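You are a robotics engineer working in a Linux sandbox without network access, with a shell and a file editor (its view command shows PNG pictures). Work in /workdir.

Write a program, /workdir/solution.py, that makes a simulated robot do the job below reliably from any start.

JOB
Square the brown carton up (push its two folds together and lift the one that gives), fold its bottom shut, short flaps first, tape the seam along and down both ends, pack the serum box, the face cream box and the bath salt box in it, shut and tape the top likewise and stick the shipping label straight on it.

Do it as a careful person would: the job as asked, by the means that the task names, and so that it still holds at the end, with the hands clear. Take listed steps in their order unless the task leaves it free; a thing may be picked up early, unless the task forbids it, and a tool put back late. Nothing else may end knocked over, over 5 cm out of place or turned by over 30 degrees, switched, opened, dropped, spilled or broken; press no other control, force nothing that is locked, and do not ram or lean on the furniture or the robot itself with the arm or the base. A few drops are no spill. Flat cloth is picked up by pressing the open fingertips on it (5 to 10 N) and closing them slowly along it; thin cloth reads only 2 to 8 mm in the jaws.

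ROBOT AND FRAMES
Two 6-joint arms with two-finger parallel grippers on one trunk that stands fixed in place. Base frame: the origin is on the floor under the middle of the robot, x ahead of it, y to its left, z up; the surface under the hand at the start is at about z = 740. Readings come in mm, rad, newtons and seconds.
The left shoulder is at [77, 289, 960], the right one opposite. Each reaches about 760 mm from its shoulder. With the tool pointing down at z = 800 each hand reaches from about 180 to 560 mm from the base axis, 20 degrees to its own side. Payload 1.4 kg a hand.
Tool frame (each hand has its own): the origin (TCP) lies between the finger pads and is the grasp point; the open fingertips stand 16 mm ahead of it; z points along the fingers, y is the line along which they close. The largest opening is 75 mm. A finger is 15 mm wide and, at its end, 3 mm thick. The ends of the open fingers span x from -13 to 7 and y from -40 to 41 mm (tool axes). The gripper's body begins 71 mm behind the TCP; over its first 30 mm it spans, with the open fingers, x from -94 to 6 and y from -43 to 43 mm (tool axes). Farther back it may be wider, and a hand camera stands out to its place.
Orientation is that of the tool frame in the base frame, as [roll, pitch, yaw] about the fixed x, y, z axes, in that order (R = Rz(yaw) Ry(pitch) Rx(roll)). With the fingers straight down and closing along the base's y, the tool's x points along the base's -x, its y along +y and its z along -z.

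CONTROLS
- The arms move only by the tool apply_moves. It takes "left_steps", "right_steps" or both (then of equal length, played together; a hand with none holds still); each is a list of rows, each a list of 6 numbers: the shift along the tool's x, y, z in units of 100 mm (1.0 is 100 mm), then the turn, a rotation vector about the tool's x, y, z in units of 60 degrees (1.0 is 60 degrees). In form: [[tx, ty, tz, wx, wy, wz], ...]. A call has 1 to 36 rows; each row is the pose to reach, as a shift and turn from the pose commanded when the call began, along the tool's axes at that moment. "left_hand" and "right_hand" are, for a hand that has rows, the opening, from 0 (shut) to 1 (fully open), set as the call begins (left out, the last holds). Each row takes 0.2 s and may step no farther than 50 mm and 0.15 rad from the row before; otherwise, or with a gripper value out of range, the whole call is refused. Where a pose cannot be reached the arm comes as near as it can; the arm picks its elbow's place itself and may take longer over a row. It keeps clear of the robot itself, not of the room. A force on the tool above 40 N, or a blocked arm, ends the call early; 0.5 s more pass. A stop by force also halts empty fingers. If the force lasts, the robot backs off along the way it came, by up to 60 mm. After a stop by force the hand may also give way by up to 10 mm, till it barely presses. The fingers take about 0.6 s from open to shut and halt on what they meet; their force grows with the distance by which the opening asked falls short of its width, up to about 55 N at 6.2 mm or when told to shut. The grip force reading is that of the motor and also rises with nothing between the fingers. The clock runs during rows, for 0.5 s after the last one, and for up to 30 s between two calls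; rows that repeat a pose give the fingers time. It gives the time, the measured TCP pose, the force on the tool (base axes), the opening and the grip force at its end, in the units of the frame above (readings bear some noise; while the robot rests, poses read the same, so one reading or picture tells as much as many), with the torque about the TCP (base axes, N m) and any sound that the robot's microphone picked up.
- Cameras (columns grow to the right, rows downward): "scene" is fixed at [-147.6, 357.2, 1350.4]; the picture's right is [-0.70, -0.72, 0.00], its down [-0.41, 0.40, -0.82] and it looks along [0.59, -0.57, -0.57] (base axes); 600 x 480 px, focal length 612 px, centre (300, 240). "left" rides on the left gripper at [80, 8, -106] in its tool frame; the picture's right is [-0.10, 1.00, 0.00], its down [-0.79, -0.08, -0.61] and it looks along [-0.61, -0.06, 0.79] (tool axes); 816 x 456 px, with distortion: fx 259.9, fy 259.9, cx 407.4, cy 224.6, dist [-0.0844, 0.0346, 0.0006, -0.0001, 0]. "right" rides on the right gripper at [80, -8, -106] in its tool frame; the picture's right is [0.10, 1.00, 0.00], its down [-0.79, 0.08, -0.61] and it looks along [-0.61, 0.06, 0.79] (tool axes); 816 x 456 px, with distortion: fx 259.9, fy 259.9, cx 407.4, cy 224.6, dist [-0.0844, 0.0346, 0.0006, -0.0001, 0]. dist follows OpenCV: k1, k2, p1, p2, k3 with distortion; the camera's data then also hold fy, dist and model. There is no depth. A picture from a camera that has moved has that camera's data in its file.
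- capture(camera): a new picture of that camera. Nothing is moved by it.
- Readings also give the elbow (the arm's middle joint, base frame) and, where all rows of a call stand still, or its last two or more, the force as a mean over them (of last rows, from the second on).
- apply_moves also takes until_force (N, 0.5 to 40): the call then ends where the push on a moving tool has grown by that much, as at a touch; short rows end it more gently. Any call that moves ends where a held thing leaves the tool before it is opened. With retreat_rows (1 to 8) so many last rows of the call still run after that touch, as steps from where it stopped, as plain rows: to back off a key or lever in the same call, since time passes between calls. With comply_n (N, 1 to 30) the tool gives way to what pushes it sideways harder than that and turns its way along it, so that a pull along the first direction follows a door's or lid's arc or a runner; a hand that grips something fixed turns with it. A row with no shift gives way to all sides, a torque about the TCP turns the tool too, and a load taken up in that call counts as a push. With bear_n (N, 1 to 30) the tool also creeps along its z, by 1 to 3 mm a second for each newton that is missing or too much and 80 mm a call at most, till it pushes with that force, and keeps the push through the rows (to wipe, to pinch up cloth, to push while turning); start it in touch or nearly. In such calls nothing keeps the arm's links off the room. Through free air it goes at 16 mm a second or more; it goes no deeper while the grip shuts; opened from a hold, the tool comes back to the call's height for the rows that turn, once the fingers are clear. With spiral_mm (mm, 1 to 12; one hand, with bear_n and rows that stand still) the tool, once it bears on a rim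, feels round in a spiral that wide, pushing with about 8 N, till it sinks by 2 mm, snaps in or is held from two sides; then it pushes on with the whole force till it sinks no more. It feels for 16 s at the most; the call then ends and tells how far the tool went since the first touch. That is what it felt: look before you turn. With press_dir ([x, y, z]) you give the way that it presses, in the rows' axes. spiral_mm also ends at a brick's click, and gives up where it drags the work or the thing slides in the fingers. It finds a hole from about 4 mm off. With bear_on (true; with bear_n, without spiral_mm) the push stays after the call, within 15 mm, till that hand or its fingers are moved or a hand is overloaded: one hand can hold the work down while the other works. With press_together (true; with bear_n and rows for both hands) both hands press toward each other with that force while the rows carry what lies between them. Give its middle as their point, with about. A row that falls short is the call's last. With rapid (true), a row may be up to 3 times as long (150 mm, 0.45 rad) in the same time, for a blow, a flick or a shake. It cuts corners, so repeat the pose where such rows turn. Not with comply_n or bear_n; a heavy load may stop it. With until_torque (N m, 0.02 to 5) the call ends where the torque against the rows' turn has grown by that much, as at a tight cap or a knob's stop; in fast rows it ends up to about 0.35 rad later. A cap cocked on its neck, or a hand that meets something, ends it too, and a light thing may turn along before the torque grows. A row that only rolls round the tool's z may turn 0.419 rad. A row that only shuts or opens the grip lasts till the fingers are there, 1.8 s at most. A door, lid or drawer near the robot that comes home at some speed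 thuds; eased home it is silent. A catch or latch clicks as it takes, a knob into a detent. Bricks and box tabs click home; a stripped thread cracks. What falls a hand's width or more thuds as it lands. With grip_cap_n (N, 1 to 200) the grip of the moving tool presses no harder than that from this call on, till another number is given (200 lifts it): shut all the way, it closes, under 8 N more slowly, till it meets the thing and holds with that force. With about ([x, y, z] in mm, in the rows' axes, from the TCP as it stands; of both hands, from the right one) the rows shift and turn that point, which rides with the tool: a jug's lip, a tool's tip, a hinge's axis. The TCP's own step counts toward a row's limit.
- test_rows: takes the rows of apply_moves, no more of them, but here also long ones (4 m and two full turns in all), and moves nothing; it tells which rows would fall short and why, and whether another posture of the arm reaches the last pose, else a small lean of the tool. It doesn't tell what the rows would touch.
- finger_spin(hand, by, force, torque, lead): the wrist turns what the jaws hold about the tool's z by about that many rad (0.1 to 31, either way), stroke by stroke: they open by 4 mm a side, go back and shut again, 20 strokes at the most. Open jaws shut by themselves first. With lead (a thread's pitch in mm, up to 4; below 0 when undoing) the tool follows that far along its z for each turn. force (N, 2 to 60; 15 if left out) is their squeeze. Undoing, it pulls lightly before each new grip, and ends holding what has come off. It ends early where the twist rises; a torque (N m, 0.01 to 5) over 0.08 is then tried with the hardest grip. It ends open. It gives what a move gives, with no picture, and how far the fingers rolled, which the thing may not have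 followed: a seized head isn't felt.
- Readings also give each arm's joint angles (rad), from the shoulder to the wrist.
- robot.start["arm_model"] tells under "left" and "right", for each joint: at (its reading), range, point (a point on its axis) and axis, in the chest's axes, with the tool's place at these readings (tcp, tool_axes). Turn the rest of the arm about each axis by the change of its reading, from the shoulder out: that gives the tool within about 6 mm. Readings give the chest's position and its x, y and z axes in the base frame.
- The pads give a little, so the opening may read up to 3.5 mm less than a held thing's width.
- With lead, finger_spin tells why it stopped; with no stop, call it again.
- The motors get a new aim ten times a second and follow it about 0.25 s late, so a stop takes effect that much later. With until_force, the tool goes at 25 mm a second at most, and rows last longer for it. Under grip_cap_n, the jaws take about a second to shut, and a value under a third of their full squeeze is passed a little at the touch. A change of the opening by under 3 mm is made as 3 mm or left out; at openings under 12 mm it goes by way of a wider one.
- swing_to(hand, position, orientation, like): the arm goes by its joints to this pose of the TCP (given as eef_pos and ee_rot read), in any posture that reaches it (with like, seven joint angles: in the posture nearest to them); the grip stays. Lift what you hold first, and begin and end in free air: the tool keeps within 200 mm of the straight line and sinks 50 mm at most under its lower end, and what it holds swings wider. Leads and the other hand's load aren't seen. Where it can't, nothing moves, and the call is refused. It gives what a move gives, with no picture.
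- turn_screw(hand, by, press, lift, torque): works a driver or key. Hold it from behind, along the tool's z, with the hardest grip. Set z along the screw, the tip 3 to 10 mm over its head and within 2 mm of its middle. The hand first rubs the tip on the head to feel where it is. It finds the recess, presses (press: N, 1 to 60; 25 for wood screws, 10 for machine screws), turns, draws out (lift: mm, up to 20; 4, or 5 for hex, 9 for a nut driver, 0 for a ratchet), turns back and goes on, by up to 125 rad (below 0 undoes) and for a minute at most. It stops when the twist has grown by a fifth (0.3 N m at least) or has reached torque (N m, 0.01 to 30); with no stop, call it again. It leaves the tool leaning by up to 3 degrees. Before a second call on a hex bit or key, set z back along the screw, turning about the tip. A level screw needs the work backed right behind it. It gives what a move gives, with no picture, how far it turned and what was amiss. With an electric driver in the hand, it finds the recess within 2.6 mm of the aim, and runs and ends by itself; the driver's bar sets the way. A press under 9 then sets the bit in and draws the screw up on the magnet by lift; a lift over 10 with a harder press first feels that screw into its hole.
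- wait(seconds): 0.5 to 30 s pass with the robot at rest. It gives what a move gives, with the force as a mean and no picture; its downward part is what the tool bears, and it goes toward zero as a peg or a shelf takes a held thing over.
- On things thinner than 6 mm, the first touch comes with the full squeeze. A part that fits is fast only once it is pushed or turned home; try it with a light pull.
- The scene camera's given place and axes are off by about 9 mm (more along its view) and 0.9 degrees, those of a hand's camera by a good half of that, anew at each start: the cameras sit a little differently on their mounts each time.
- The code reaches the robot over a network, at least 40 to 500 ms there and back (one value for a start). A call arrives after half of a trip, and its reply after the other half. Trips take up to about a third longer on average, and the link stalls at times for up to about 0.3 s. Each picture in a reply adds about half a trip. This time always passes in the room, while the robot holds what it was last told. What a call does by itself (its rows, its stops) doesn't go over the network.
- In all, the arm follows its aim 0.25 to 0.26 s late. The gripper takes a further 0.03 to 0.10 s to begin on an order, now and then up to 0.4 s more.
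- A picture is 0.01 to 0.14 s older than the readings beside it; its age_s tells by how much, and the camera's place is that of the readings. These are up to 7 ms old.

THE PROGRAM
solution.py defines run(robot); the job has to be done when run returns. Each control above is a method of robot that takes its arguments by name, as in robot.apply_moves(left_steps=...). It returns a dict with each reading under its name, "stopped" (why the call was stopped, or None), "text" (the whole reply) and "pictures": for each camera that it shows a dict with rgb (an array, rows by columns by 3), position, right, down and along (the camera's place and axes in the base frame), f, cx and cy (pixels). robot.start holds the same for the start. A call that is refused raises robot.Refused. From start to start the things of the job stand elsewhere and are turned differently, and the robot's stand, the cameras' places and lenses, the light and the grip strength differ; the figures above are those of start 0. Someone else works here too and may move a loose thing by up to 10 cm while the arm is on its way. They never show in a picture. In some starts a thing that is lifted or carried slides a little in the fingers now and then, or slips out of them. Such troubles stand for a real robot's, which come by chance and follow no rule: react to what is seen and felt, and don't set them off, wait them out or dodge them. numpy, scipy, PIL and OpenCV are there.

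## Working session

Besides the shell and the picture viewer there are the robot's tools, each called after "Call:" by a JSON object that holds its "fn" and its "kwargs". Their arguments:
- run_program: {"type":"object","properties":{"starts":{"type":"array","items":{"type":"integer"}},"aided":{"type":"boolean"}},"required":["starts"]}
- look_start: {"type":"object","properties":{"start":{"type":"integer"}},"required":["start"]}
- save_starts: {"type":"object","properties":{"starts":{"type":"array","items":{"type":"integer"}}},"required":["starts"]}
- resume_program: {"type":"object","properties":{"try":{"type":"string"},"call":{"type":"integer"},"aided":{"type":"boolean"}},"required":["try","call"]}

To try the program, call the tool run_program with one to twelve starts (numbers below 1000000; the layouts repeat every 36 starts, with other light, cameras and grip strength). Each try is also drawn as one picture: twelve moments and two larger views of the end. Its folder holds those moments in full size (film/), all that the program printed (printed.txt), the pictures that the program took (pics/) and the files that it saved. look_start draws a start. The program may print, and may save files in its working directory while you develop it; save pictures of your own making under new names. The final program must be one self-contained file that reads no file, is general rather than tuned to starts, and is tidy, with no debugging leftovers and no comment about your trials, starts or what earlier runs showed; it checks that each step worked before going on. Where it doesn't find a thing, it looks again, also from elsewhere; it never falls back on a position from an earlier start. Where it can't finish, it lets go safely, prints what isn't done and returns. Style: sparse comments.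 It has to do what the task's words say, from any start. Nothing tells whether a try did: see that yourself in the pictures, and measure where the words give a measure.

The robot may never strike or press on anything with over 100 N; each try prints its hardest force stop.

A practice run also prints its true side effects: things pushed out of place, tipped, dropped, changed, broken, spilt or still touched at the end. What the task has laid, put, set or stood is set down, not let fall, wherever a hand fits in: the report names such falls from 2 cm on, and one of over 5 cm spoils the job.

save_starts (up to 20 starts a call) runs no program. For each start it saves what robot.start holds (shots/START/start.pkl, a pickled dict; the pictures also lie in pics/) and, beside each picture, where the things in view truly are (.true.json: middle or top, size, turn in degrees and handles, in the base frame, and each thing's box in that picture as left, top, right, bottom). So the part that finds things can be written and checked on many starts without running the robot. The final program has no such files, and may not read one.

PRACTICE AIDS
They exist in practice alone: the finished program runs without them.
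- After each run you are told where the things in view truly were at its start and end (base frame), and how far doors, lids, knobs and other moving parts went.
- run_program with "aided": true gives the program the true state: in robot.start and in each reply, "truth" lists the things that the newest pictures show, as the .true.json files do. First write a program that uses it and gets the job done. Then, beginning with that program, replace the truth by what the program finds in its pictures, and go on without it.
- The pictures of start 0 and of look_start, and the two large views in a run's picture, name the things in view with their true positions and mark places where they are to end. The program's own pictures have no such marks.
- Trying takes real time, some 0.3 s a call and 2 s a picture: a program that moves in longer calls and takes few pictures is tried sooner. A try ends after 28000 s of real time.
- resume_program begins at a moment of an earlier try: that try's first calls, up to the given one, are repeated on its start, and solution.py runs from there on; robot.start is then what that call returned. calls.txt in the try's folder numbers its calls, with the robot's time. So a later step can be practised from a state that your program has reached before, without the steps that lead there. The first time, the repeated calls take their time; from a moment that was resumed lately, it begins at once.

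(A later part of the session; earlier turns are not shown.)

```bash
cd /workdir/lib; cat a_geom.py b_motion.py
```

```text
import contextlib
import copy
import itertools
import re

import cv2
import numpy as np
from scipy.optimize import least_squares
from scipy.spatial.transform import Rotation

HANDS = ("left", "right")
OTHER = {"left": "right", "right": "left"}
SIDE = {"left": 1.0, "right": -1.0}
X, Y, Z = np.eye(3)
TABLE = 740.0


# ---------------------------------------------------------------- geometry

def unit(v):
    v = np.asarray(v, float)
    return v / np.linalg.norm(v, axis=-1, keepdims=True)


def dot(a, b):
    return (a * b).sum(-1)


def rot(axis, deg):
    v = unit(axis) * np.radians(np.asarray(deg, float))[..., None]
    return Rotation.from_rotvec(v.reshape(-1, 3)).as_matrix().reshape(v.shape[:-1] + (3, 3))


def rotvec(R):
    return Rotation.from_matrix(R.reshape(-1, 3, 3)).as_rotvec().reshape(R.shape[:-1])


def pose(p=(0, 0, 0), R=np.eye(3)):
    p, R = np.asarray(p, float), np.asarray(R, float)
    T = np.zeros(np.broadcast_shapes(p.shape[:-1], R.shape[:-2]) + (4, 4))
    T[..., :3, :3], T[..., :3, 3], T[..., 3, 3] = R, p, 1.0
    return T


def inv(T):
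    return np.linalg.inv(T)


def put(T, pts):
    return np.asarray(pts, float) @ T[:3, :3].T + T[:3, 3]


def spun(R, v):
    return (R[..., :3, :3] @ np.asarray(v, float)[..., None])[..., 0]


def frame(z, x):
    """Axes with the given z, and x as near to the given one as can be."""
    z = unit(z)
    x = unit(x - z * dot(np.asarray(x, float), z)[..., None])
    z = np.broadcast_to(z, x.shape)
    return np.stack([x, np.cross(z, x), z], -1)


def heading(deg):
    a = np.radians(deg)
    return np.stack([np.cos(a), np.sin(a), 0.0 * a], -1)


def bearing(v):
    return float(np.degrees(np.arctan2(v[1], v[0])))


def wrap(deg, period=360.0):
    return (deg + period / 2) % period - period / 2


def grid_of(*axes):
    return np.array(list(itertools.product(*axes)), float)


def shifted(T, d):
    return pose(T[..., :3, 3] + d, T[..., :3, :3])


def blend(A, B, s):
    R = A[:3, :3] @ Rotation.from_rotvec(s * rotvec(A[:3, :3].T @ B[:3, :3])).as_matrix()
    return pose(A[:3, 3] + s * (B[:3, 3] - A[:3, 3]), R)


def apart(A, B):
    """Distance and angle between poses."""
    cos = ((A[..., :3, :3] * B[..., :3, :3]).sum((-1, -2)) - 1) / 2
    return np.linalg.norm(B[..., :3, 3] - A[..., :3, 3], axis=-1), np.arccos(np.clip(cos, -1, 1))


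def orientations(axis, upto, step=12, rolls=20):
    """Tool orientations whose fingers lie within upto degrees of axis."""
    F = frame(axis, np.array([-1.0, 0.013, -0.7]))
    zs = [F[:, 2]]
    for t in np.radians(np.arange(step, upto + 1, step)):
        a = np.linspace(0, 2 * np.pi, max(4, int(2 * np.pi * np.sin(t) / np.radians(step))), endpoint=False)
        zs += list(np.c_[np.sin(t) * np.cos(a), np.sin(t) * np.sin(a), np.full(len(a), np.cos(t))] @ F.T)
    return (frame(np.array(zs), F[:, 0] + 0.01)[:, None] @ rot(Z, np.arange(0, 360, rolls))).reshape(-1, 3, 3)


# ---------------------------------------------------------------- the arm

Q_LO = np.array([-2.583, -1.536, 0.035, -1.536, 0.035, -2.059])
Q_HI = np.array([3.019, 2.059, 3.054, 1.536, 3.107, 2.059])
UPPER, FORE, FORE_BEND = 264.0, float(np.hypot(245.0, 60.0)), float(np.arctan2(60.0, 245.0))
WRIST, HAND_LEN, HAND_OFF = 74.0, 166.3, 44.0
TIP = np.array([1.0, 0.0, 16.0])
TIP_CORNERS = np.array([[x, y, 16.0] for x in (7, -5) for y in (2, -2)])


def root(hand):
    return np.array([60.0, 300.0 * SIDE[hand], 960.0])


def nominal_mount(hand):
    return pose([79.5, 7.7 * SIDE[hand], -106.0], frame([-0.6092, -0.0597 * SIDE[hand], 0.7908], [-0.0975 * SIDE[hand], 0.9952, 0.0]))


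def links(hand, q):
    """Points on the six joint axes, the axes, and the tool's pose."""
    s = SIDE[hand]
    q1, q2, q3, q4, q5, q6 = (np.asarray(q)[..., i, None] for i in range(6))
    e = np.cos(q1) * X - s * np.sin(q1) * Y
    n = np.cos(q1) * Y + s * np.sin(q1) * X
    along = lambda a: np.sin(a) * e + np.cos(a) * Z
    shoulder = root(hand) + 20.0 * e
    elbow = shoulder + UPPER * along(q2)
    wrist = elbow + FORE * along(q2 + q3 - FORE_BEND)
    d = along(q2 + q3 + q4)
    centre = wrist + WRIST * d
    b = s * (q5 - np.pi / 2)
    z, y0 = np.cos(b) * d + np.sin(b) * n, np.cos(b) * n - np.sin(b) * d
    k = np.cross(n, d)
    x = np.cos(q6) * k - s * np.sin(q6) * y0
    T = pose(centre + HAND_LEN * z + HAND_OFF * x, np.stack([x, np.cross(z, x), z], -1))
    points = np.stack([root(hand) + 0 * e, shoulder, elbow, wrist, centre, centre], -2)
    return points, np.stack([-s * Z + 0 * e, n, n, n, -s * k, -s * z], -2), T


def fk(hand, q):
    return links(hand, q)[2]


def ik(hand, T):
    """Joint angles for a tool pose, and the reach to spare in units of 100 mm."""
    s = SIDE[hand]
    x, z = T[..., :3, 0], T[..., :3, 2]
    v = T[..., :3, 3] - HAND_LEN * z - HAND_OFF * x - root(hand)
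    yaw = np.arctan2(v[..., 1], v[..., 0])
    e, n = heading(np.degrees(yaw)), heading(np.degrees(yaw) + 90)
    b = np.arcsin(np.clip(dot(z, n), -1, 1))
    a4 = np.arctan2(dot(z, e), z[..., 2]) % (2 * np.pi)
    d = np.sin(a4)[..., None] * e + np.cos(a4)[..., None] * Z
    r, h = dot(v, e) - 20.0 - WRIST * np.sin(a4), v[..., 2] - WRIST * np.cos(a4)
    reach = np.hypot(r, h)
    bend = np.arccos(np.clip((reach ** 2 - UPPER ** 2 - FORE ** 2) / (2 * UPPER * FORE), -1, 1))
    q2 = np.arctan2(r, h) - np.arctan2(FORE * np.sin(bend), UPPER + FORE * np.cos(bend))
    q3 = bend + FORE_BEND
    y0 = np.cos(b)[..., None] * n - np.sin(b)[..., None] * d
    roll = np.arctan2(dot(x, y0), dot(x, np.cross(y0, z)))
    return np.stack([-s * yaw, q2, q3, a4 - q2 - q3, np.pi / 2 + s * b, -s * roll], -1), (UPPER + FORE - 4.0 - reach) / 100.0


def hand_balls(opening):
    """Spheres (x, y, z, radius) round the hand in its tool frame; the first four are the fingertips."""
    finger = [(7, 2, 16), (-5, 2, 16), (7, 6, -10), (-22, 6, -10), (8, 15, -32), (-42, 15, -28), (-66, 20, -39),
              (-92, 24, -45), (8, 25, -60), (-42, 25, -60), (-92, 24, -65)]
    balls = [(x, s * (opening / 2 + y), z, 0) for x, y, z in finger for s in (-1, 1)]
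    balls += [(x, y, -85, 15) for x in (-8, -44, -80) for y in (-32, 0, 32)]
    balls += [(-44, 0, -120, 36), (-44, 0, -166, 46), (85, 0, -122, 24), (50, 0, -125, 9), (20, 0, -125, 9)]
    return np.array(balls, float)


def box(p, R, half):
    return pose(p, R), np.asarray(half, float)


def corners(T, half, more):
    """Points round a box that is widened by more."""
    return put(T, np.r_[grid_of((-1, 0, 1), (-1, 0, 1), (1,)), grid_of((-1, 1), (-1, 1), (-1,))] * (half + [more, more, 0]))


def box_gap(balls, T, half):
    d = np.abs((balls[..., :3] - T[:3, 3].astype(np.float32)) @ T[:3, :3].astype(np.float32)) - half.astype(np.float32)
    out = np.maximum(d, 0)
    return np.sqrt(np.einsum("...i,...i", out, out)) + np.minimum(np.maximum(np.maximum(d[..., 0], d[..., 1]), d[..., 2]), 0) - balls[..., 3]


def clearance(balls, boxes):
    gap = np.full(balls.shape[:-2], 200.0)
    for T, half in boxes:
        gap = np.minimum(gap, box_gap(balls, T, half).min(-1))
    return gap


def ball_gap(A, B):
    a, b = A[..., :3] - np.float32([400, 0, 900]), B[..., :3] - np.float32([400, 0, 900])
    d2 = dot(a, a)[..., :, None] + dot(b, b)[..., None, :] - 2 * a @ np.swapaxes(b, -1, -2)
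    return (np.sqrt(np.maximum(d2, 0)) - A[..., :, None, 3] - B[..., None, :, 3]).min((-1, -2))


TRUNK = [box([0, 0, 700], np.eye(3), [135, 360, 200])] + [box([60, y, 950], np.eye(3), [60, 60, 60]) for y in (-300, 300)]
TOP = [box([600, 0, TABLE - 50], np.eye(3), [450, 1200, 50])]
from a_geom import *
def trace(*a):  #D
    f = lambda w, i=0: w.arm.hand[0] + ':' + ','.join(f'{k[:4]}{m[i]:.1f}' for k, m in w.margins.items())  #D
    print('   ', *[f(x) if isinstance(x, Ways) else f(*x) if isinstance(x, tuple) and isinstance(x[0], Ways) else np.round(x, 1).tolist() if isinstance(x, (np.ndarray, float, np.floating)) else x for x in a], flush=True)  #D


# ---------------------------------------------------------------- moving

STIFFNESS = np.array([80.0, 80, 80, 10, 10, 10])
STICTION = np.array([.005, .012, .011, .010, .008, .007])
NO_FORCE = np.zeros(3)


class Failed(Exception):
    pass


class Stopped(Failed):
    pass


class Moved(Failed):
    pass


class Arm:
    """One arm: its calibration, what it was told, and what it holds."""

    def __init__(self, hand):
        self.hand = hand
        self.base, self.offset, self.mount = np.eye(4), np.zeros(6), nominal_mount(hand)
        self.q = self.read = self.command = self.aim = None
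        self.opening = self.width = 75.0
        self.push, self.play, self.gripping = NO_FORCE, np.zeros(6), False
        self.wood = np.zeros(3, np.float32)
        self.release()

    def hold(self, balls, weight=0.0, centre=NO_FORCE, lever=NO_FORCE):
        self.held, self.weight, self.centre, self.lever = balls, weight, centre, lever

    def release(self):
        self.hold(np.zeros((0, 4)))

    def tool(self, q):
        return self.base @ fk(self.hand, q + self.offset)

    @property
    def at(self):
        return self.tool(self.q)

    @property
    def goal(self):
        return self.tool(self.aim)

    def solve(self, T):
        """Joint readings for a true tool pose, and their least distance to a limit."""
        q, spare = ik(self.hand, inv(self.base) @ T)
        q = q - self.offset
        return q, np.minimum(np.minimum(q - Q_LO, Q_HI - q).min(-1), 3 * spare)

    def balls(self, q, opening=None):
        """Spheres round the hand, what it holds and, last of all, five along the forearm."""
        points, _, T = links(self.hand, q + self.offset)
        B = np.r_[hand_balls(self.width if opening is None else opening), self.held]
        k = np.linspace(0, 1, 5)[:, None]
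        P = np.concatenate([B[:, :3] @ np.swapaxes(T[..., :3, :3], -1, -2) + T[..., None, :3, 3],
                            points[..., 3:4, :] * (1 - k) + points[..., 2:3, :] * k], -2)
        radii = np.broadcast_to(np.r_[B[:, 3], 46, 38, 38, 45, 55][:, None], P.shape[:-1] + (1,))
        return np.concatenate([put(self.base, P), radii], -1).astype(np.float32)

    def lag(self, q, force):
        """How far the soft joints give under a force of the tool and the weight that it carries."""
        points, axes, T = links(self.hand, q)
        levers = lambda p: np.cross(axes, ((T[..., :3, 3] + spun(T, p))[..., None, :] - points) / 1000)
        return (dot(levers(self.lever), force[..., None, :]) + self.weight * levers(self.centre)[..., 2]) / STIFFNESS

    def told(self, T, force):
        """Spheres round the bare arm as it is commanded; by this the robot judges whether the arms would meet."""
        q = self.solve(T)[0]
        return np.delete(self.balls(q + self.lag(q, force), 26.0), slice(-5 - len(self.held), -5), -2)

    def order(self, q, force):
        self.play = np.clip(self.play + 1.5 * (q - self.aim), -STICTION, STICTION)
        self.aim, self.push = q, force
        return fk(self.hand, np.clip(q + self.play + self.lag(q, force), Q_LO + .01, Q_HI - .01))

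    def exerted(self):
        """The force of the tool, by how far the joints trail their command."""
        idle = self.lag(self.q, NO_FORCE)
        J = np.array([self.lag(self.q, e) - idle for e in np.eye(3)]).T
        return np.linalg.lstsq(J, ik(self.hand, self.command)[0] - self.q - self.play - idle, rcond=None)[0]


class Ways:
    """Candidate tool paths (candidates x keys) of one arm, scored by their worst margin; 1 is ample."""

    def __init__(self, arm, T, opening=0.0, count=600):
        q, room = arm.solve(T)
        keep = np.argsort(-room.min(1))[:max(int((room.min(1) > 0.08).sum()), 10)]
        self.arm, self.T, self.index, self.count = arm, T[keep], keep, count
        self.balls = arm.balls(q[keep], opening)
        self.margins = {"reach": room[keep].min(1) / 0.25, "trunk": clearance(self.balls[..., :-3, :], TRUNK).min(1) / 25}
        self.bonus = -0.12 * np.abs(q[keep, 0] - arm.aim).max(-1)

    def clear(self, name, boxes, mm, keys=slice(None), first=0):
        self.margins[name] = clearance(self.balls[:, keys, first:], boxes).min(1) / mm
        return self.prune()

    def slope(self, touched, keys, give=0.0):
        """The fingers have to stand off what their tips touch."""
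        far = np.minimum(np.linalg.norm(hand_balls(0)[4:, :3] - TIP, axis=1), 70)
        gaps = [box_gap(self.balls[:, k, 4:4 + len(far)], *b) / far for k, b in zip(keys, touched)]
        self.margins["slope"] = (np.min(gaps, (0, 2)) + give) / 0.25
        return self.prune()

    def score(self):
        M = np.array(list(self.margins.values()))
        return np.minimum(M.min(0), 1.3) + 0.2 * np.minimum(M, 2).mean(0) + self.bonus

    def prune(self, count=None):
        keep = np.argsort(-self.score())[:count or self.count]
        self.T, self.balls, self.index, self.bonus = self.T[keep], self.balls[keep], self.index[keep], self.bonus[keep]
        self.margins = {k: m[keep] for k, m in self.margins.items()}
        return self

    def margin(self, i=0):
        return np.min([m[i] for m in self.margins.values()], 0)

    def by_group(self, groups, size):
        """The best margin in each group of size candidates."""
        best = np.full(groups, -9.0)
        np.maximum.at(best, self.index // size, self.margin(slice(None)))
        return best

    def best(self):
        trace('way', self.arm.hand, self)  #D
        if self.margin() < 0:
            raise Failed("the hand cannot get there")
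        return list(self.T[0])


def best_pair(a, b, keys=(-1,)):
    """The best two ways of the two arms that keep apart."""
    ia, ib = (np.unique(np.geomspace(1, len(w.T), 36).astype(int) - 1) for w in (a, b))
    A, B = (w.balls[i][:, [min(k, w.T.shape[1] - 1) for k in keys], ::2] for w, i in ((a, ia), (b, ib)))
    gap = np.array([ball_gap(one, B).min(1) for one in A])
    sa, sb = a.score()[ia][:, None], b.score()[ib][None]
    i, j = np.unravel_index(np.argmax(np.minimum(np.minimum(sa, sb), (gap - 15) / 22) + 0.3 * (sa + sb)), gap.shape)
    trace('pair', round(float(gap[i, j])), (a, ia[i]), (b, ib[j]))  #D
    if min(a.margin(ia[i]), b.margin(ib[j]), gap[i, j]) < 0:
        raise Failed("the hands cannot get there")
    return a.T[ia[i]], b.T[ib[j]]


POINTING = orientations(-Z, 96)


def fingertip_paths(points, normals, turns=None, facing=0.15):
    """Poses of shut fingers whose tips touch a surface at the points, in all orientations that face it."""
    R = POINTING[:, None] if turns is None else (turns[:, None] @ POINTING[None, :, None]).reshape(-1, len(points), 3, 3)
    R = np.broadcast_to(R, (len(R), len(points), 3, 3))
    R = R[(dot(R[..., 2], normals) < -facing).all(1)]
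    return touching(points, normals, R)


def touching(points, normals, R):
    tips = TIP_CORNERS @ np.swapaxes(R, -1, -2)
    middle = tips.mean(-2)
    sunk = dot(tips, normals[..., None, :]).min(-1) - dot(middle, normals)
    return pose(points - middle - sunk[..., None] * normals, R)


def resting_pose(hand):
    return pose([300, 380 * SIDE[hand], 980], frame([0.2, 0, -1], -X))


class Mover:
    def __init__(self, robot):
        self.robot, self.heard = robot, ""
        self.arms = {h: Arm(h) for h in HANDS}
        self.left, self.right = self.arms["left"], self.arms["right"]
        self.rng = np.random.default_rng(0)
        self.note(robot.start)
        for arm in self.arms.values():
            arm.command, arm.aim = arm.read, arm.q

    def note(self, reply):
        for h, arm in self.arms.items():
            if h + "_eef_pos" in reply:
                arm.read = pose(reply[h + "_eef_pos"], Rotation.from_euler("xyz", reply[h + "_ee_rot"]).as_matrix())
                arm.q, arm.opening = np.delete(reply[h + "_joint angles"], 2), reply[h + "_opening"]
        return reply

    def call(self, name, **args):
        return self.note(getattr(self.robot, name)(**args))

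    def play(self, paths, grips=None, hold=0, fast=False, **options):
        """Runs lists of (joint readings, force) as rows."""
        grips = grips or {}
        paths = {h: paths.get(h) or [(self.arms[h].aim, self.arms[h].push)] for h in {*paths, *grips}}
        count = max(map(len, paths.values())) + hold
        keys = {h: [self.arms[h].order(*p[min(i, len(p) - 1)]) for i in range(count)] for h, p in paths.items()}
        for h, width in grips.items():
            self.arms[h].width, self.arms[h].gripping = width, False
            options[h + "_hand"] = width / 75.0
        if fast:
            options["rapid"] = True
        rows, resumes = self.rows(keys, fast), 4
        while rows:
            steps = {}
            for h, p in rows.items():
                D = inv(self.arms[h].command) @ np.array(p[:36])
                steps[h + "_steps"] = np.c_[D[:, :3, 3] / 100, rotvec(D[:, :3, :3]) / (np.pi / 3)].tolist()
                self.arms[h].command = p[:36][-1]
            reply = self.call("apply_moves", **steps, **options)
            self.heard += "".join(line for line in reply["text"].splitlines() if line.startswith("heard"))
            if not reply["stopped"] and "out of reach" not in reply["text"]:
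                rows = {h: p[36:] for h, p in rows.items() if p[36:]}
                continue
            # A stop resets the commands of both arms. A hand that only touched a thing may also be said to have lost it.
            lost = re.search(r"row (\d+) \((\w+) hand\): the held thing", reply["stopped"] or "")
            if not (lost and resumes) or self.arms[lost[2]].gripping:
                self.settle()
                raise Stopped(reply["stopped"] or "a pose is out of reach")
            left = {h: p[min(int(lost[1]), len(p)) - 1:] for h, p in rows.items()}
            keys = {h: left.get(h) or [arm.command] * len(next(iter(left.values()))) for h, arm in self.arms.items()}
            self.resync()
            rows, resumes = self.rows({h: [blend(self.arms[h].command, p[0], 0.5)] + p for h, p in keys.items()}, fast), resumes - 1

    def rows(self, keys, fast):
        """The commands that lead through the keys in steps that are allowed."""
        limit = np.array([49.0, 0.148]) * (3 if fast else 1)
        legs = {h: list(zip([self.arms[h].command] + p, p)) for h, p in keys.items()}
        parts = np.max([[np.max(apart(*leg) / limit) for leg in p] for p in legs.values()], 0).astype(int) + 1
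        return {h: [blend(*leg, (j + 1) / n) for leg, n in zip(p, parts) for j in range(n)] for h, p in legs.items()}

    def resync(self):
        """Sets the arms' commands to where they stand."""
        for arm in self.arms.values():
            arm.command = arm.read
            with contextlib.suppress(self.robot.Refused):
                self.call("swing_to", hand=arm.hand, position=arm.read[:3, 3].tolist(), like=np.insert(arm.q, 2, 0.0).tolist(),
                          orientation=Rotation.from_matrix(arm.read[:3, :3]).as_euler("xyz").tolist())

    def settle(self):
        self.resync()
        for arm in self.arms.values():
            arm.aim, arm.push, arm.play = arm.q, NO_FORCE, np.zeros(6)

    def grip(self, hand, force, hold, **goal):
        self.go(grips={hand: 0}, hold=hold, options=dict(grip_cap_n=force), **goal)
        self.arms[hand].gripping = True
        return self.arms[hand].opening

    def ungrip(self, hand, opening, hold, **goal):
        self.go(grips={hand: opening}, hold=hold, options=dict(grip_cap_n=200), **goal)

    def go(self, mm=35.0, rad=0.12, rows=1, grips=None, hold=0, options=None, **goals):
        """Straight moves, in step for both hands, through lists of poses or of (pose, force)."""
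        legs = {}
        for h, G in goals.items():
            G = [g if isinstance(g, tuple) else (g, NO_FORCE) for g in (G if isinstance(G, list) else [G])]
            legs[h] = [(self.arms[h].goal, self.arms[h].push)] + G
        paths = {h: [] for h in legs}
        for i in range(max(map(len, legs.values()), default=1) - 1):
            moving = {h: L[i:i + 2] for h, L in legs.items() if i + 1 < len(L)}
            n = max([rows] + [int(np.ceil(np.max(apart(a[0], b[0]) / np.array([mm, rad])))) for a, b in moving.values()])
            for h, ((A, f), (B, g)) in moving.items():
                for s in np.arange(1, n + 1) / n:
                    paths[h].append((self.arms[h].solve(blend(A, B, s))[0], f + (g - f) * s))
        self.play(paths, grips, hold, **(options or {}))

    def curve(self, arm, goal, boxes, other, opening, margin=25.0):
        """A joint-space curve to goal that keeps off the boxes and the other arm, and how badly it fails to."""
        s = np.linspace(0, 1, 25)[:, None]
        line, bows = arm.aim + s * (goal - arm.aim), np.c_[3 * s * (1 - s) ** 2, 3 * s * s * (1 - s)]

        def gaps(Q):
            B = arm.balls(Q, opening)
            gap = np.minimum(clearance(B, boxes), clearance(B[..., :-3, :], TRUNK))
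            return B, gap if other is None else np.minimum(gap, ball_gap(B, other) - 35)

        ends, end_gaps = gaps(line[[0, -1]])

        def cost(bend):
            Q = np.clip(line + bows @ bend, np.minimum(Q_LO + .05, line), np.maximum(Q_HI - .05, line))
            Q[..., 2] = np.maximum(Q[..., 2], np.minimum(0.55, line[:, 2]))
            B, gap = gaps(Q)
            away = [np.linalg.norm(B[..., ::6, :3] - e[::6, :3], axis=-1).min(-1) for e in ends]
            need = np.minimum(margin, np.minimum(end_gaps[0] + 0.15 * away[0], end_gaps[1] + 0.15 * away[1]) - 2)
            T = fk(arm.hand, Q)
            mm, rad = apart(T[..., 1:, :, :], T[..., :-1, :, :])
            short = np.maximum(need - gap, 0)
            return np.maximum(mm / 45, rad / 0.14).sum(-1) + short.sum(-1) + 2 * short.max(-1), short.max(-1), Q

        best = [c[0] for c in cost(np.zeros((1, 2, 6)))]
        for attempt in range(4):
            if best[1] < 4 + 2 * attempt:
                break
            mean, spread = np.zeros((2, 6)), np.full((2, 6), 0.3 + 0.15 * attempt)
            for _ in range(7):
                bend = mean + spread * self.rng.standard_normal((40, 2, 6))
                bend[0] = mean
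                total, short, Q = cost(bend)
                elite = np.argsort(total)[:6]
                mean, spread = bend[elite].mean(0), 0.5 * spread + 0.4 * bend[elite].std(0)
                if total[elite[0]] < best[0]:
                    best = [total[elite[0]], short[elite[0]], Q[elite[0]]]
        return best[2], best[1]

    def travel(self, boxes, grips=None, speed=1.0, **goals):
        """Free moves round the obstacles, of both hands at once where they can pass each other."""
        grips = grips or {}
        wide = {h: max(arm.width, grips.get(h, 0)) for h, arm in self.arms.items()}
        goal = {h: self.arms[h].solve(T)[0] for h, T in goals.items()}
        shape = lambda h, q: self.arms[h].balls(q, wide[h])
        if len(goal) == 2:
            plan = {h: self.curve(self.arms[h], goal[h], boxes, None, wide[h]) for h in HANDS}
            gap = ball_gap(*(shape(h, plan[h][0]) for h in HANDS))
            if gap.min() < min(58, gap[0] - 2, gap[-1] - 2):
                first = max(HANDS, key=lambda h: ball_gap(shape(h, plan[h][0]), shape(OTHER[h], self.arms[OTHER[h]].aim)).min())
                for h in (first, OTHER[first]):
                    self.travel(boxes, {k: v for k, v in grips.items() if k == h}, speed, **{h: goals[h]})
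                return
        else:
            plan = {h: self.curve(self.arms[h], goal[h], boxes, shape(OTHER[h], self.arms[OTHER[h]].aim), wide[h]) for h in goal}
        if max(short for _, short in plan.values()) > 18:
            raise Failed("no free way for the arm")
        steps = [apart(T[1:], T[:-1]) for T in (fk(h, Q) for h, (Q, _) in plan.items())]
        time = np.r_[0, np.cumsum(np.max([np.maximum(mm / 45, rad / 0.135) for mm, rad in steps], 0) / speed + 1e-6)]
        when = np.linspace(0, time[-1], int(time[-1]) + 2)[1:]
        paths = {h: [(q, NO_FORCE) for q in np.array([np.interp(when, time, c) for c in Q.T]).T] for h, (Q, _) in plan.items()}
        self.play(paths, grips, fast=speed > 1)
```

```bash
cd /workdir/lib; cat d_tape.py dev.py j_job.py
```

```text
from c_flaps import *


# ---------------------------------------------------------------- the tape gun

ROLLER = np.array([141.5, -50.5, 29.0])
GUN_BALLS = np.array([[141.5, -50.5, 29, 24], [118, -26, 29, 26], [-45, -17, 29, 21], [-90, -17, 29, 21], [-138, -17, 29, 21]] +
                     [[*(26 * heading(a) + [36.5, 9, 29]), 32] for a in range(0, 360, 72)])
# The roller's way in legs of (along the carton, height over the rim, pitch of the handle, push along, push down).
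TAPE_RUN = dict(near=[(160, -68, 85, 0, 0)],
                up=[(131, -66, 85, 0, 0), (125.5, -62, 85, -4, -0.5), (125.5, -58, 85, -5, -1), (125.5, -5, 85, -4.5, -1)],
                over=[(124, 9, 85, -3, -1.5), (119, 18, 85, -1, -1), (106, 18, 85, -0.5, 0), (100, 15, 85, -0.5, 5), (45, 15, 88, -0.5, 8)],
                along=[(-30, 15, 68, 0, 8), (-65, 15, 54, 0, 8), (-100, 15, 42, 0, 7), (-110, 15, 40, 0, 5), (-120, 15, 39, -1, 2.5), (-132, 13, 38, -1, 0)],
                off=[(-133, -8, 37, 0, 0)],
                down=[(-125.5, -10, 37, 4.5, 0.5), (-125.5, -13, 37, 4.5, 0.5), (-125.5, -66, 37, 4.5, 0.5)],
                cut=[(-125.5, up, pitch, 4.5, 0.5) for up, pitch in ((-69, 49), (-70, 55), (-69, 59), (-66, 62), (-62, 65))],
                away=[(-165, -50, 55, 0, 0), (-170, 25, 60, 0, 0)])


def gun_grasp(flipped=1, along=-55.0, tilt=15.0, lean=0.0):
    return pose(np.multiply.outer(along, X) + [0, -17, 22], rot(X, lean) @ rot(Y, -tilt) @ frame(-Z, -X) @ rot(Z, 180 * flipped))


def moved_balls(T, balls):
    points = T[..., None, :3, 3] + spun(T[..., None, :, :], balls[:, :3])
    return np.concatenate([points, np.broadcast_to(balls[:, 3:], points.shape[:-1] + (1,))], -1)


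TAPING = gun_grasp()
HOLDING = 12.0
CARRYING = grid_of((0, 1), (-55, -80), (0, 15, 30), (0, -12, -24))


class Taper(Folder):
    def carry_ways(self, places):
        """Ways to grasp the gun where it lies and to let it go at each of the places."""
        up, down = placed(self.places["gun"]) @ gun_grasp(*CARRYING.T), placed(places)[:, None] @ gun_grasp(*CARRYING.T[:3])
        T = np.stack(np.broadcast_arrays(up, down), 2).reshape(-1, 2, 4, 4)
        w = Ways(self.right, np.concatenate([T, T @ pose([0, 0, -70])], 1), 46, len(T))
        w.bonus = -0.5 * np.abs(dot(w.T[:, 0, :3, 2], heading(self.places["gun"][2])) - 0.2) + 0.04 * CARRYING[w.index % len(CARRYING), 3]
        return w.clear("room", self.things("gun", "flat carton"), 20)

    def parking(self):
        """A place for the gun, away from the work, where the hand can take it the way that it tapes."""
        now = self.places["gun"]
        P = grid_of(np.arange(max(self.edge + 75, 330), 540, 30), np.arange(now[1] - 80, -520, 30), range(0, 80, 10))
        T = placed(P) @ TAPING
        w = Ways(self.right, np.stack([T, T @ pose([0, 0, -70])], 1), 46, len(P)).clear("room", self.things("gun", "flat carton"), 20)
        balls = moved_balls(placed(P), GUN_BALLS)
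        margin = np.min([w.by_group(len(P), 1), self.carry_ways(P).by_group(len(P), len(CARRYING)), clearance(balls, self.things("gun")) / 20], 0)
        best = np.argmax(np.minimum(margin, 1.1) - 0.002 * np.maximum((balls[..., 1] + balls[..., 3]).max(1), -640) + 0.05 * np.minimum(margin, 2))
        trace('parking', P[best], margin[best])  #D
        return P[best]

    def return_gun(self):
        """Puts the gun back where it lay, or as near to there as the hand reaches."""
        steps = grid_of((0, -14, -26), (0, 14, 26), (0, -9, -18, 9))
        steps = steps[np.linalg.norm(steps[:, :2], axis=1) < 32]
        margin = self.carry_ways(self.gun_home + steps).by_group(len(steps), len(CARRYING))
        self.move_gun(self.gun_home + steps[np.argmax(np.minimum(margin, 0.8) - np.linalg.norm(steps, axis=1) / 100)])

    def take_gun(self, *style):
        grasp, at = gun_grasp(*style[:3]), lambda: placed(self.places["gun"]) @ gun_grasp(*style)
        self.approach("gun", lambda: self.reach("right", at() @ pose([0, 0, -70]), 46), ["right"], 18)
        T, D = at(), inv(grasp)
        self.go(mm=20, right=[T @ pose([0, 0, -45]), T])
        width = self.grip("right", 200, 3)
        self.show('gun gripped')  #D
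        if not 15 < width < 28:
            raise Failed("the gun is not in the hand")
        self.grasp, self.gun_place = grasp, self.places.pop("gun")
        self.right.hold(moved_balls(D, GUN_BALLS), 5.0, put(D, [10, 0, 25]), put(D, ROLLER))
        self.right.width = 24.0
        self.go(mm=25, right=shifted(T, 80 * Z))

    def put_gun(self, place):
        T = placed(place) @ self.grasp
        self.travel(self.around(), right=shifted(T, 70 * Z))
        self.go(mm=14, hold=1, right=[shifted(T, 12 * Z), (T, -2 * Z)])
        self.right.release()
        self.places["gun"] = place
        self.go(rows=2, right=T)
        self.go(grips=dict(right=46), hold=2)
        self.go(right=T @ pose([0, 0, -70]))

    def drop_check(self):
        """After a mishap with the gun: lays it down, or finds it if it has left the hand."""
        if len(self.right.held) and self.right.opening > 15:
            return self.put_gun(self.gun_place)
        if len(self.right.held):
            gun = self.right.at @ inv(self.grasp)
            self.places["gun"] = np.r_[gun[:2, 3], bearing(gun[:3, 0])]
            self.right.release()
            self.withdraw()
        self.locate("gun")

    def move_gun(self, place):
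        def act():
            w = self.carry_ways(place[None])
            w.best()
            self.take_gun(*CARRYING[w.index[0]])
            self.put_gun(place)

        def review():
            if len(self.right.held) or not self.glimpse("gun", "right"):
                self.drop_check()

        there = lambda p: np.linalg.norm(p[:2] - place[:2]) < 18 and abs(wrap(p[2] - place[2])) < 7
        self.persist(act, review, lambda: there(self.places["gun"]))

    def off_the_run(self, w, key, run):
        """Scores the left hand's ways by their distance from the gun and from the right arm."""
        T, forces = (np.array(part) for part in zip(*run))
        told = self.left.told(w.T[:, key], -HOLDING * Z)
        w.margins["arm"] = (np.min([ball_gap(told, one) for one in self.right.told(T, forces)], 0) - 36) / 18
        w.margins["gun"] = (np.min([ball_gap(w.balls[:, key], one) for one in moved_balls(T @ inv(TAPING), GUN_BALLS)], 0) - 5) / 22
        return w.clear("room", self.room(), 25)

    def hold_ways(self, c, run):
        """Where the left hand can press both long flaps down, a finger on each."""
        flip, lean, side, twist = grid_of((1, -1), (10, 20, 30, 40, 50), (-6, 0, 6), (-12, 0, 12)).T
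        R = rot(Z, twist) @ rot(-c.v, lean) @ rot(c.u, side) @ frame(-Z, flip[:, None] * c.u)
        w = Ways(self.left, pose(c.point(-68, 0) + np.array([62, 20, 4])[:, None] * Z - (R @ TIP)[:, None], R[:, None]), 30)
        w.bonus -= (0.04 * np.abs(side) + 0.02 * np.abs(twist) + 0.015 * lean)[w.index]
        return self.off_the_run(w, 2, run["up"] + run["over"])

    def beside_ways(self, c, run):
        """Where the left hand can press on the far flap while the gun passes."""
        spots = [c.point(u, v, 3)[None] for u in (-45, -15, 15) for v in (56, 63)]
        w = Ways(self.left, np.concatenate([fingertip_paths(p, Z[None], facing=0.45) for p in spots]), 0.0, 2000)
        w.bonus += -0.5 * w.T[:, 0, 2, 2] - 0.003 * np.abs((w.T[:, 0, :3, 3] - c.point(0, 0)) @ c.u)
        return self.off_the_run(w.slope([c.flap("B", 90)], [0]), 0, run["over"][-1:] + run["along"] + run["down"] + run["cut"])

    def tape_margin(self, c):
        run = self.tape_run(c)
        reach = self.right.solve(np.array([T for leg in run.values() for T, _ in leg]))[1].min()
        return min(reach / 0.4, self.beside_ways(c, run).margin() - 0.25)

    def tape_run(self, c):
        def key(u, up, pitch, along, down):
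            R = frame(-c.v, np.cos(np.radians(pitch)) * c.u - np.sin(np.radians(pitch)) * Z)
            return pose(c.point(u, 0, up - 1) - R @ ROLLER, R) @ TAPING, along * c.u - down * Z

        return {name: [key(*k) for k in leg] for name, leg in TAPE_RUN.items()}

    def lay_tape(self):
        """While the left hand holds the flaps shut, the gun rolls up one end wall, along the seam and down the other."""
        c = self.carton
        run = self.tape_run(c)
        (above, halfway, down), (press,) = self.hold_ways(c, run).best(), self.beside_ways(c, run).best()
        self.approach_carton(lambda: self.travel(self.around(), dict(left=75), left=above), ["left"])
        self.go(mm=10, left=[(blend(above, halfway, 0.5), NO_FORCE), (halfway, -7 * Z)])
        self.show('halfway')  #D
        self.go(rows=3, grips=dict(left=26), left=(down, -13 * Z))
        self.show('held')  #D
        if self.left.at[2, 3] > down[2, 3] + 12:
            raise Failed("the flaps do not go down")
        self.carton = Sealed(c.state, c.rim)
        self.travel(self.around(), right=run["near"][0][0])
        self.heard = ""
        for leg in ("up", "over"):
            self.go(mm=10, right=run[leg])
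            self.roller(leg)  #D
        if "rip" not in self.heard:
            raise Failed("the tape does not take")
        self.go(mm=14, left=[down, shifted(down, 30 * Z)])
        self.go(grips=dict(left=0), left=shifted(press, 30 * Z))
        self.go(mm=12, rows=3, left=[press, (press, -HOLDING * Z)])
        self.show('beside')  #D
        for leg in ("along", "off", "down"):
            self.go(mm=10, right=run[leg])
            self.roller(leg)  #D
        for T, force in run["cut"] + [(T, 1.8 * force) for T, force in run["cut"][1:]]:
            if self.heard.endswith("snap"):
                break
            self.go(right=(T, force))
            self.roller('cut')  #D
        if not self.heard.endswith("snap"):
            raise Failed("the tape is not cut")
        self.go(mm=14, right=run["away"])
        self.go(left=[press, shifted(press, 35 * Z)])

    def check_tape(self):
        """Looks whether the flaps are shut, and how far the tape runs."""
        rim, creased = self.carton.rim, dict(L=90, R=90, F=48, B=48)
        views = self.track(Carton(self.carton.state, rim, **creased), rise=50, swings=(0, 100))
        self.carton = follow(views, Sealed(self.carton.state, rim), 15, 4)[0]
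        seam, *ends = self.carton.tape_shares(views)
        self.tape_seen(views, seam, ends)  #D
        self.taped = seam > 0.85 and not any(end < 0.6 for end in ends)
        if not seam > 0.12:
            self.carton = follow(views, Carton(self.carton.state, rim, **creased), 15, 4)[0]

    def tape(self):
        def act():
            if not len(self.right.held):
                if not isinstance(self.carton, Sealed):
                    self.centre(self.tape_margin)
                T = placed(self.places["gun"]) @ TAPING
                if self.right.solve(np.array([T, T @ pose([0, 0, -70])]))[1].min() < 0.08:
                    self.move_gun(self.parking())
                self.take_gun()
            self.lay_tape()
            self.put_gun(self.gun_place)

        def review():
            if len(self.right.held) or not self.glimpse("gun", "right"):
                self.back_off()
                self.drop_check()
            self.check_tape()

        self.taped = False
        self.persist(act, review, lambda: self.taped)

    def back_off(self):
        """Takes the gun straight up and off the carton."""
        if len(self.right.held) and self.right.opening > 15:
            at = self.right.at
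            off = put(at, self.right.lever) - self.carton.point(0, 0, -150)
            with contextlib.suppress(Stopped):
                self.go(mm=12, right=[at, shifted(at, 45 * unit(off))])
"""Development-only helpers: logging, truth comparison, dry runs."""
import sys, pickle, time, os, zlib
sys.path.insert(0,'/workdir/w')
from j_job import *
np.set_printoptions(precision=1,suppress=True,linewidth=200)
TRUE={"flat carton":("brown carton",0),"gun":("red tape gun",0),"label":("shipping label",90),**{n:(n,0) for n in SIZES}}
R1=lambda x: np.round(np.asarray(x,float),1).tolist()
R0=lambda x: np.round(np.asarray(x,float)).astype(int).tolist()
class Dev(Job):
    fallback=True; n=0; t=0; G=np.eye(4); truth={}; nview=0
    def __init__(s,robot):
        super().__init__(robot); s.all_truth={t['name']:t for t in robot.start.get('truth',[])}; s.t0=time.time()
    def logged(s,step=None):
        out,sys.stdout=sys.stdout,open('log.txt','w',buffering=1)
        try: (step or s.run)()
        except BaseException:
            import traceback; print(traceback.format_exc())
        finally: sys.stdout=out
        L=[l for l in open('log.txt').read().split('\n') if any(k in l for k in ('failed','RETRY','MOVED','AGAIN','done','Error'))]
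        print(f'calls {s.n} t {s.t} truth used',open('log.txt').read().count('TRUTH USED'),*[l.strip()[:70] for l in L[-5:]],sep=' | ')
    def resume(s,state):
        s.__dict__.update(pickle.load(open('/workdir/runs/'+state+'.pkl','rb'))); s.n=int(state.split('state')[1])
        s.robot.start['pictures']=pickle.load(open('/workdir/shots/%d/start.pkl'%(int(re.search(r'start(\d+)',state)[1])%36),'rb'))['pictures']
        for a in s.arms.values(): a.__dict__.setdefault('gripping',False)
        return s
    def call(s,name,**args):
        r=super().call(name,**args); s.n+=1; s.t=r.get('t',s.t)
        if r.get('truth'): s.truth={**s.truth,**{t['name']:t for t in r['truth']}}; s.all_truth.update(s.truth)
        extra=[l for l in r['text'].split('\n') if l and not l.startswith(('left_','right_','chest','t:','stops so far','stopped')) and 'allow a turn' not in l and name!='capture']
        if r['stopped'] or extra: print('   #',s.n,r['stopped'] or '',*[e[:160] for e in extra],flush=True)
        return r
    def works(s,name,step):
        print(f'[{s.n}] t={s.t} real={time.time()-s.t0:.0f} cpu={time.process_time():.0f}',end=''); s.save(); return super().works(name,step)
    def save(s):
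        if not isinstance(s,Dry): pickle.dump({k:v for k,v in s.__dict__.items() if k not in('robot',)},open(f'state{s.n}.pkl','wb'))
    def look(s,*hands):
        s.truth={}; return super().look(*hands)
    def log(s,kind,views,**more):
        V=[]
        for v in views:
            d=copy.copy(v.__dict__); d['png']=cv2.imencode('.png',d.pop('rgb'))[1]; d.pop('log'); d.pop('free'); V.append(d)
        pickle.dump(dict(kind=kind,views=V,truth=s.truth,G=s.G,things=s.things(),places=s.places,carton=s.carton,**more),open(f'log{s.n}_{kind}.pkl','wb')); s.save()
    def true_place(s,name,truth=None):
        n,d=TRUE[name]; t=(truth or s.truth).get(n)
        if t: return np.r_[put(s.G,t['centre'])[:2],t['yaw']+d+bearing(s.G[:,0])]
    def surveyed(s,found,views):
        N=[n for n in found if s.true_place(n,s.all_truth) is not None and n!='gun' and is_sure(n,*found[n][1:])]
        if len(N)>1:
            A=np.array([s.true_place(n,s.all_truth)[:2] for n in N]); B=np.array([found[n][0][:2] for n in N]); a,b=A-A.mean(0),B-B.mean(0)
            th=np.degrees(np.arctan2((a[:,0]*b[:,1]-a[:,1]*b[:,0]).sum(),(a*b).sum()))
            s.G=pose(np.r_[B.mean(0),0],rot(Z,th))@pose(np.r_[-A.mean(0),0]); print('    gauge',R0(B.mean(0)-A.mean(0)),R1(th),'edge',s.edge)
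        for n,f in found.items():
            t=s.true_place(n,s.all_truth); print('   ',n,R0(f[0]),None if t is None else R1(np.r_[(f[0]-t)[:2],wrap(f[0][2]-t[2],SHAPES[n].period)]),np.round(f[1:],2).tolist())
        s.truth=s.all_truth; s.log('survey',views,edge=s.edge,clutter=s.clutter)
    def spotted(s,name,views,span,turn,p,marks,close=False):
        t=s.true_place(name); s.log('spot',views,name=name,span=span,turn=turn,p=p,marks=marks,true=t); e=None
        if t is not None: e=np.r_[(p-t)[:2],wrap(p[2]-t[2],SHAPES[name].period)]
        print(f'[{s.n}] spot',name,span,R0(p),'err',None if e is None else R0(e),np.round(marks,2).tolist(),flush=True)
        if s.fallback and not close and e is not None and (np.abs(e*[1,1,2]).max()>14 or not is_sure(name,*marks)) and np.abs(t-s.places[name])[:2].max()<span:
            print('    TRUTH USED'); return p-e,(1,99,1)
        return p,marks
    def true_carton(s,c=None):
        c=c or s.carton; T=s.truth; end='bottom' if c.rim>900 else 'top'
        fl={k:T.get(f'brown carton {k} {end} flap') for k in('left','right','front','back')}; fl={k:t for k,t in fl.items() if t}
        lg=[k for k in('front','back') if k in fl]; sh=[k for k in('left','right') if k in fl]
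        if not lg or not sh or len(lg)+len(sh)<3: return None
        piv={k:put(s.G,t['pivot']) for k,t in fl.items()}; ax={k:spun(s.G,t['axis']) for k,t in fl.items()}
        mid=np.mean([piv[k] for k in (lg if len(lg)==2 else sh)],0)
        u=unit(piv['left']-piv['right']) if len(sh)==2 else unit(ax[lg[0]]); u=u*np.sign(u@c.u); yaw=bearing(u); v=heading(yaw+90)
        lying=abs(ax[sh[0]][2])>.3; up=Z if lying else v
        w=unit(piv['front']-piv['back']) if len(lg)==2 else unit(ax[sh[0]]); w=w*np.sign(w@up); shear=np.degrees(np.arcsin(w@u))
        ang=dict(c.angle)
        for k in sh: ang['R' if (piv[k]-mid)@u>0 else 'L']=fl[k]['now']
        for k in lg: ang['B' if (piv[k]-mid)@up>0 else 'F']=fl[k]['now']
        if lying!=isinstance(c,Lying): print('    TRUE lying',lying); return None
        if lying: mid=mid+(50.5 if len(lg)==2 else 46.5)*v-76.7*w
        elif abs(mid[2]-c.rim)>12: print('    TRUE rim',mid[2]); return None
        return np.r_[mid[:2],yaw,shear,[ang[k] for k in 'LRFB']]
    def tracked(s,views,span,turn,fits):
        c,share,count=max(fits,key=lambda f:f[1]); p=c.state; t=s.true_carton(c); k=c
        for k in [f[0] for f in fits if t is None and type(f[0])!=type(c)][:1]: t=s.true_carton(k)
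        s.log('track',views,span=span,turn=turn,p=p,marks=(share,count),true=t,found=c,kind_true=k)
        print(f'[{s.n}] t={s.t} track',type(c).__name__,R0(p),'err',None if t is None else R0(p-t),round(share,2),count,len(fits),flush=True)
        if s.fallback and t is not None and (np.abs((p-t)*[1,1,2,2,.6,.6,.7,.7]).max()>14 or k is not c):
            print('    TRUTH USED'); return k.at(t),1,99
        return c,share,count
    def tape_seen(s,views,seam,ends):
        print(f'[{s.n}] TAPE',np.round([seam,*ends],2).tolist(),flush=True); s.log('tape',views,p=s.carton.state,true=None)
    def confirmed(s,views,p,share,count):
        t=s.true_carton(); s.log('confirm',views,p=p,marks=(share,count),true=t)
        print(f'[{s.n}] confirm',R0((p-s.carton.state)[:3]),round(share,2),count,'true',None if t is None else R0((t-s.carton.state)[:3]),flush=True)
    def show(s,tag=''):
        o=f'[{s.n}] t={s.t} {tag}'
        for h,a in s.arms.items():
            o+=f' | {h[0]} p={R0(a.at[:3,3])} e={R0(a.at[:3,3]-a.goal[:3,3])}/{np.degrees(apart(a.at,a.goal)[1]):.0f} W={R0(a.exerted())} o={a.opening}'
        print(o.replace(', ',','),flush=True)
    def roller(s,tag):
        c=s.carton; d=put(s.right.at,s.right.lever)-c.point(0,0); G=s.right.at@inv(s.grasp)
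        print(f'[{s.n}] {tag} roller',round(d@c.u),round(d@c.v),round(d[2]),'beta',round(np.degrees(np.arctan2(-G[2,0],G[:3,0]@c.u))),flush=True)
class Stub:
    class Refused(Exception): pass
    def __init__(s): s.start=pickle.load(open('/workdir/shots/19/start.pkl','rb'))
class Dry(Dev):
    """no robot: the arms arrive where they're told and the things stay as believed"""
    quiet=True
    def call(s,name,**args):
        s.n+=1
        if name=='apply_moves':
            k=max(len(v) for kk,v in args.items() if kk.endswith('_steps')); s.t=round(s.t+k*.2+.9,1)
            for a in s.arms.values():
                a.q=a.aim; a.opening=a.width
            if s.right.width==0 and s.fake: s.right.opening=s.fake
            if s.left.width==0 and s.fake: s.left.opening=s.fake
        return {'stopped':None,'text':'heard: rip, snap','pictures':{}}
    fake=0
    def pick(s,hand,name,grasp): s.fake=SIZES[name][1]; super().pick(hand,name,grasp); s.fake=0
    def take_gun(s,*g): s.fake=22; super().take_gun(*g); s.fake=0
    def look(s,*hands): s.t+=.5*len(hands); s.nview+=len(hands); return []
    def spot(s,*a,**k): return True
    def glimpse(s,n,*h): s.look(*h); return True
    def track(s,*o,**k): s.sight(corners(*s.carton.bulk()[0],22),**k)
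    def check_tape(s): s.track(rise=50,swings=(0,100)); s.taped=True; d=(s.right.goal@s.right.mount)[:3,3]-s.carton.point(0,0); print('    eye',R0([d@s.carton.u,d@s.carton.v,d[2]]))
    def track_squared(s): s.track()
    def approach_carton(s,go,hands): go(); s.look(*hands)
    def find_label(s): s.sight(corners(*s.carton.bulk()[0],0),rise=70); s.label_place=np.r_[s.carton.point(0,37)[:2],s.carton.yaw]
    def show(s,tag=''): pass
    def roller(s,tag): pass
    def survey(s):
        D=pickle.load(open(f'/workdir/w/layout{s.layout}.pkl','rb')); s.places=dict(D['T']); s.edge=D['edge']; s.clutter=D['cl']
        s.places['label'][2]=wrap(s.places['label'][2],180)
        s.travel(UNSEEN,**{h:fk(h,SURVEY[-1]) for h in HANDS})
    def curve(s,*a,**k):
        Q,short=super().curve(*a,**k)
        if short>8: print('    CURVE short',round(float(short)),sys._getframe(2).f_code.co_name,sys._getframe(3).f_code.co_name,sys._getframe(4).f_code.co_name)
        return Q,short
if __name__=='__main__':
    for k in sys.argv[1:]:
        print('######## layout',k); j=Dry(Stub()); j.layout=k; j.run(); print('views',j.nview,'calls',j.n,'t',j.t)
from i_label import *


# ---------------------------------------------------------------- the job

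class Job(Labeller):
    carried = None

    def pack_all(self):
        for name in PACKED:
            self.pack(name)

    def steps(self):
        return [("finding the things", self.survey),
                ("squaring the carton up", self.square_up),
                ("folding its bottom shut", self.fold_flaps),
                ("taping its bottom", self.tape),
                ("turning it upright", self.turn_over),
                ("packing the boxes", self.pack_all),
                ("folding its top shut", self.fold_flaps),
                ("taping its top", self.tape),
                ("sticking the label on", self.label)]

    def tidy_up(self):
        """Sets down what the hands hold, puts the gun back and takes the hands away."""
        chores = [("setting the box down", lambda: self.carried and self.box_check(self.carried[1])),
                  ("laying the tape gun down", lambda: len(self.right.held) and (self.back_off(), self.drop_check())),
                  ("putting the tape gun back", lambda: hasattr(self, "gun_home") and self.return_gun()),
                  ("clearing the hands", lambda: self.travel(self.around(), **{h: resting_pose(h) for h in HANDS}))]
        return [name for name, chore in chores if not self.works(name, chore)]

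    def works(self, name, step):
        try:
            trace('=====', name)  #D
            step()
            return True
        except (Failed, self.robot.Refused) as why:
            print(f"{name} failed: {why}")
            return False

    def run(self):
        steps = self.steps()
        while steps and self.works(*steps[0]):
            steps.pop(0)
        if steps:
            self.works("letting go", self.withdraw)
        undone = [name for name, _ in steps] + self.tidy_up()
        print("not done: " + ", ".join(undone) if undone else "done")


def run(robot):
    Job(robot).run()
```

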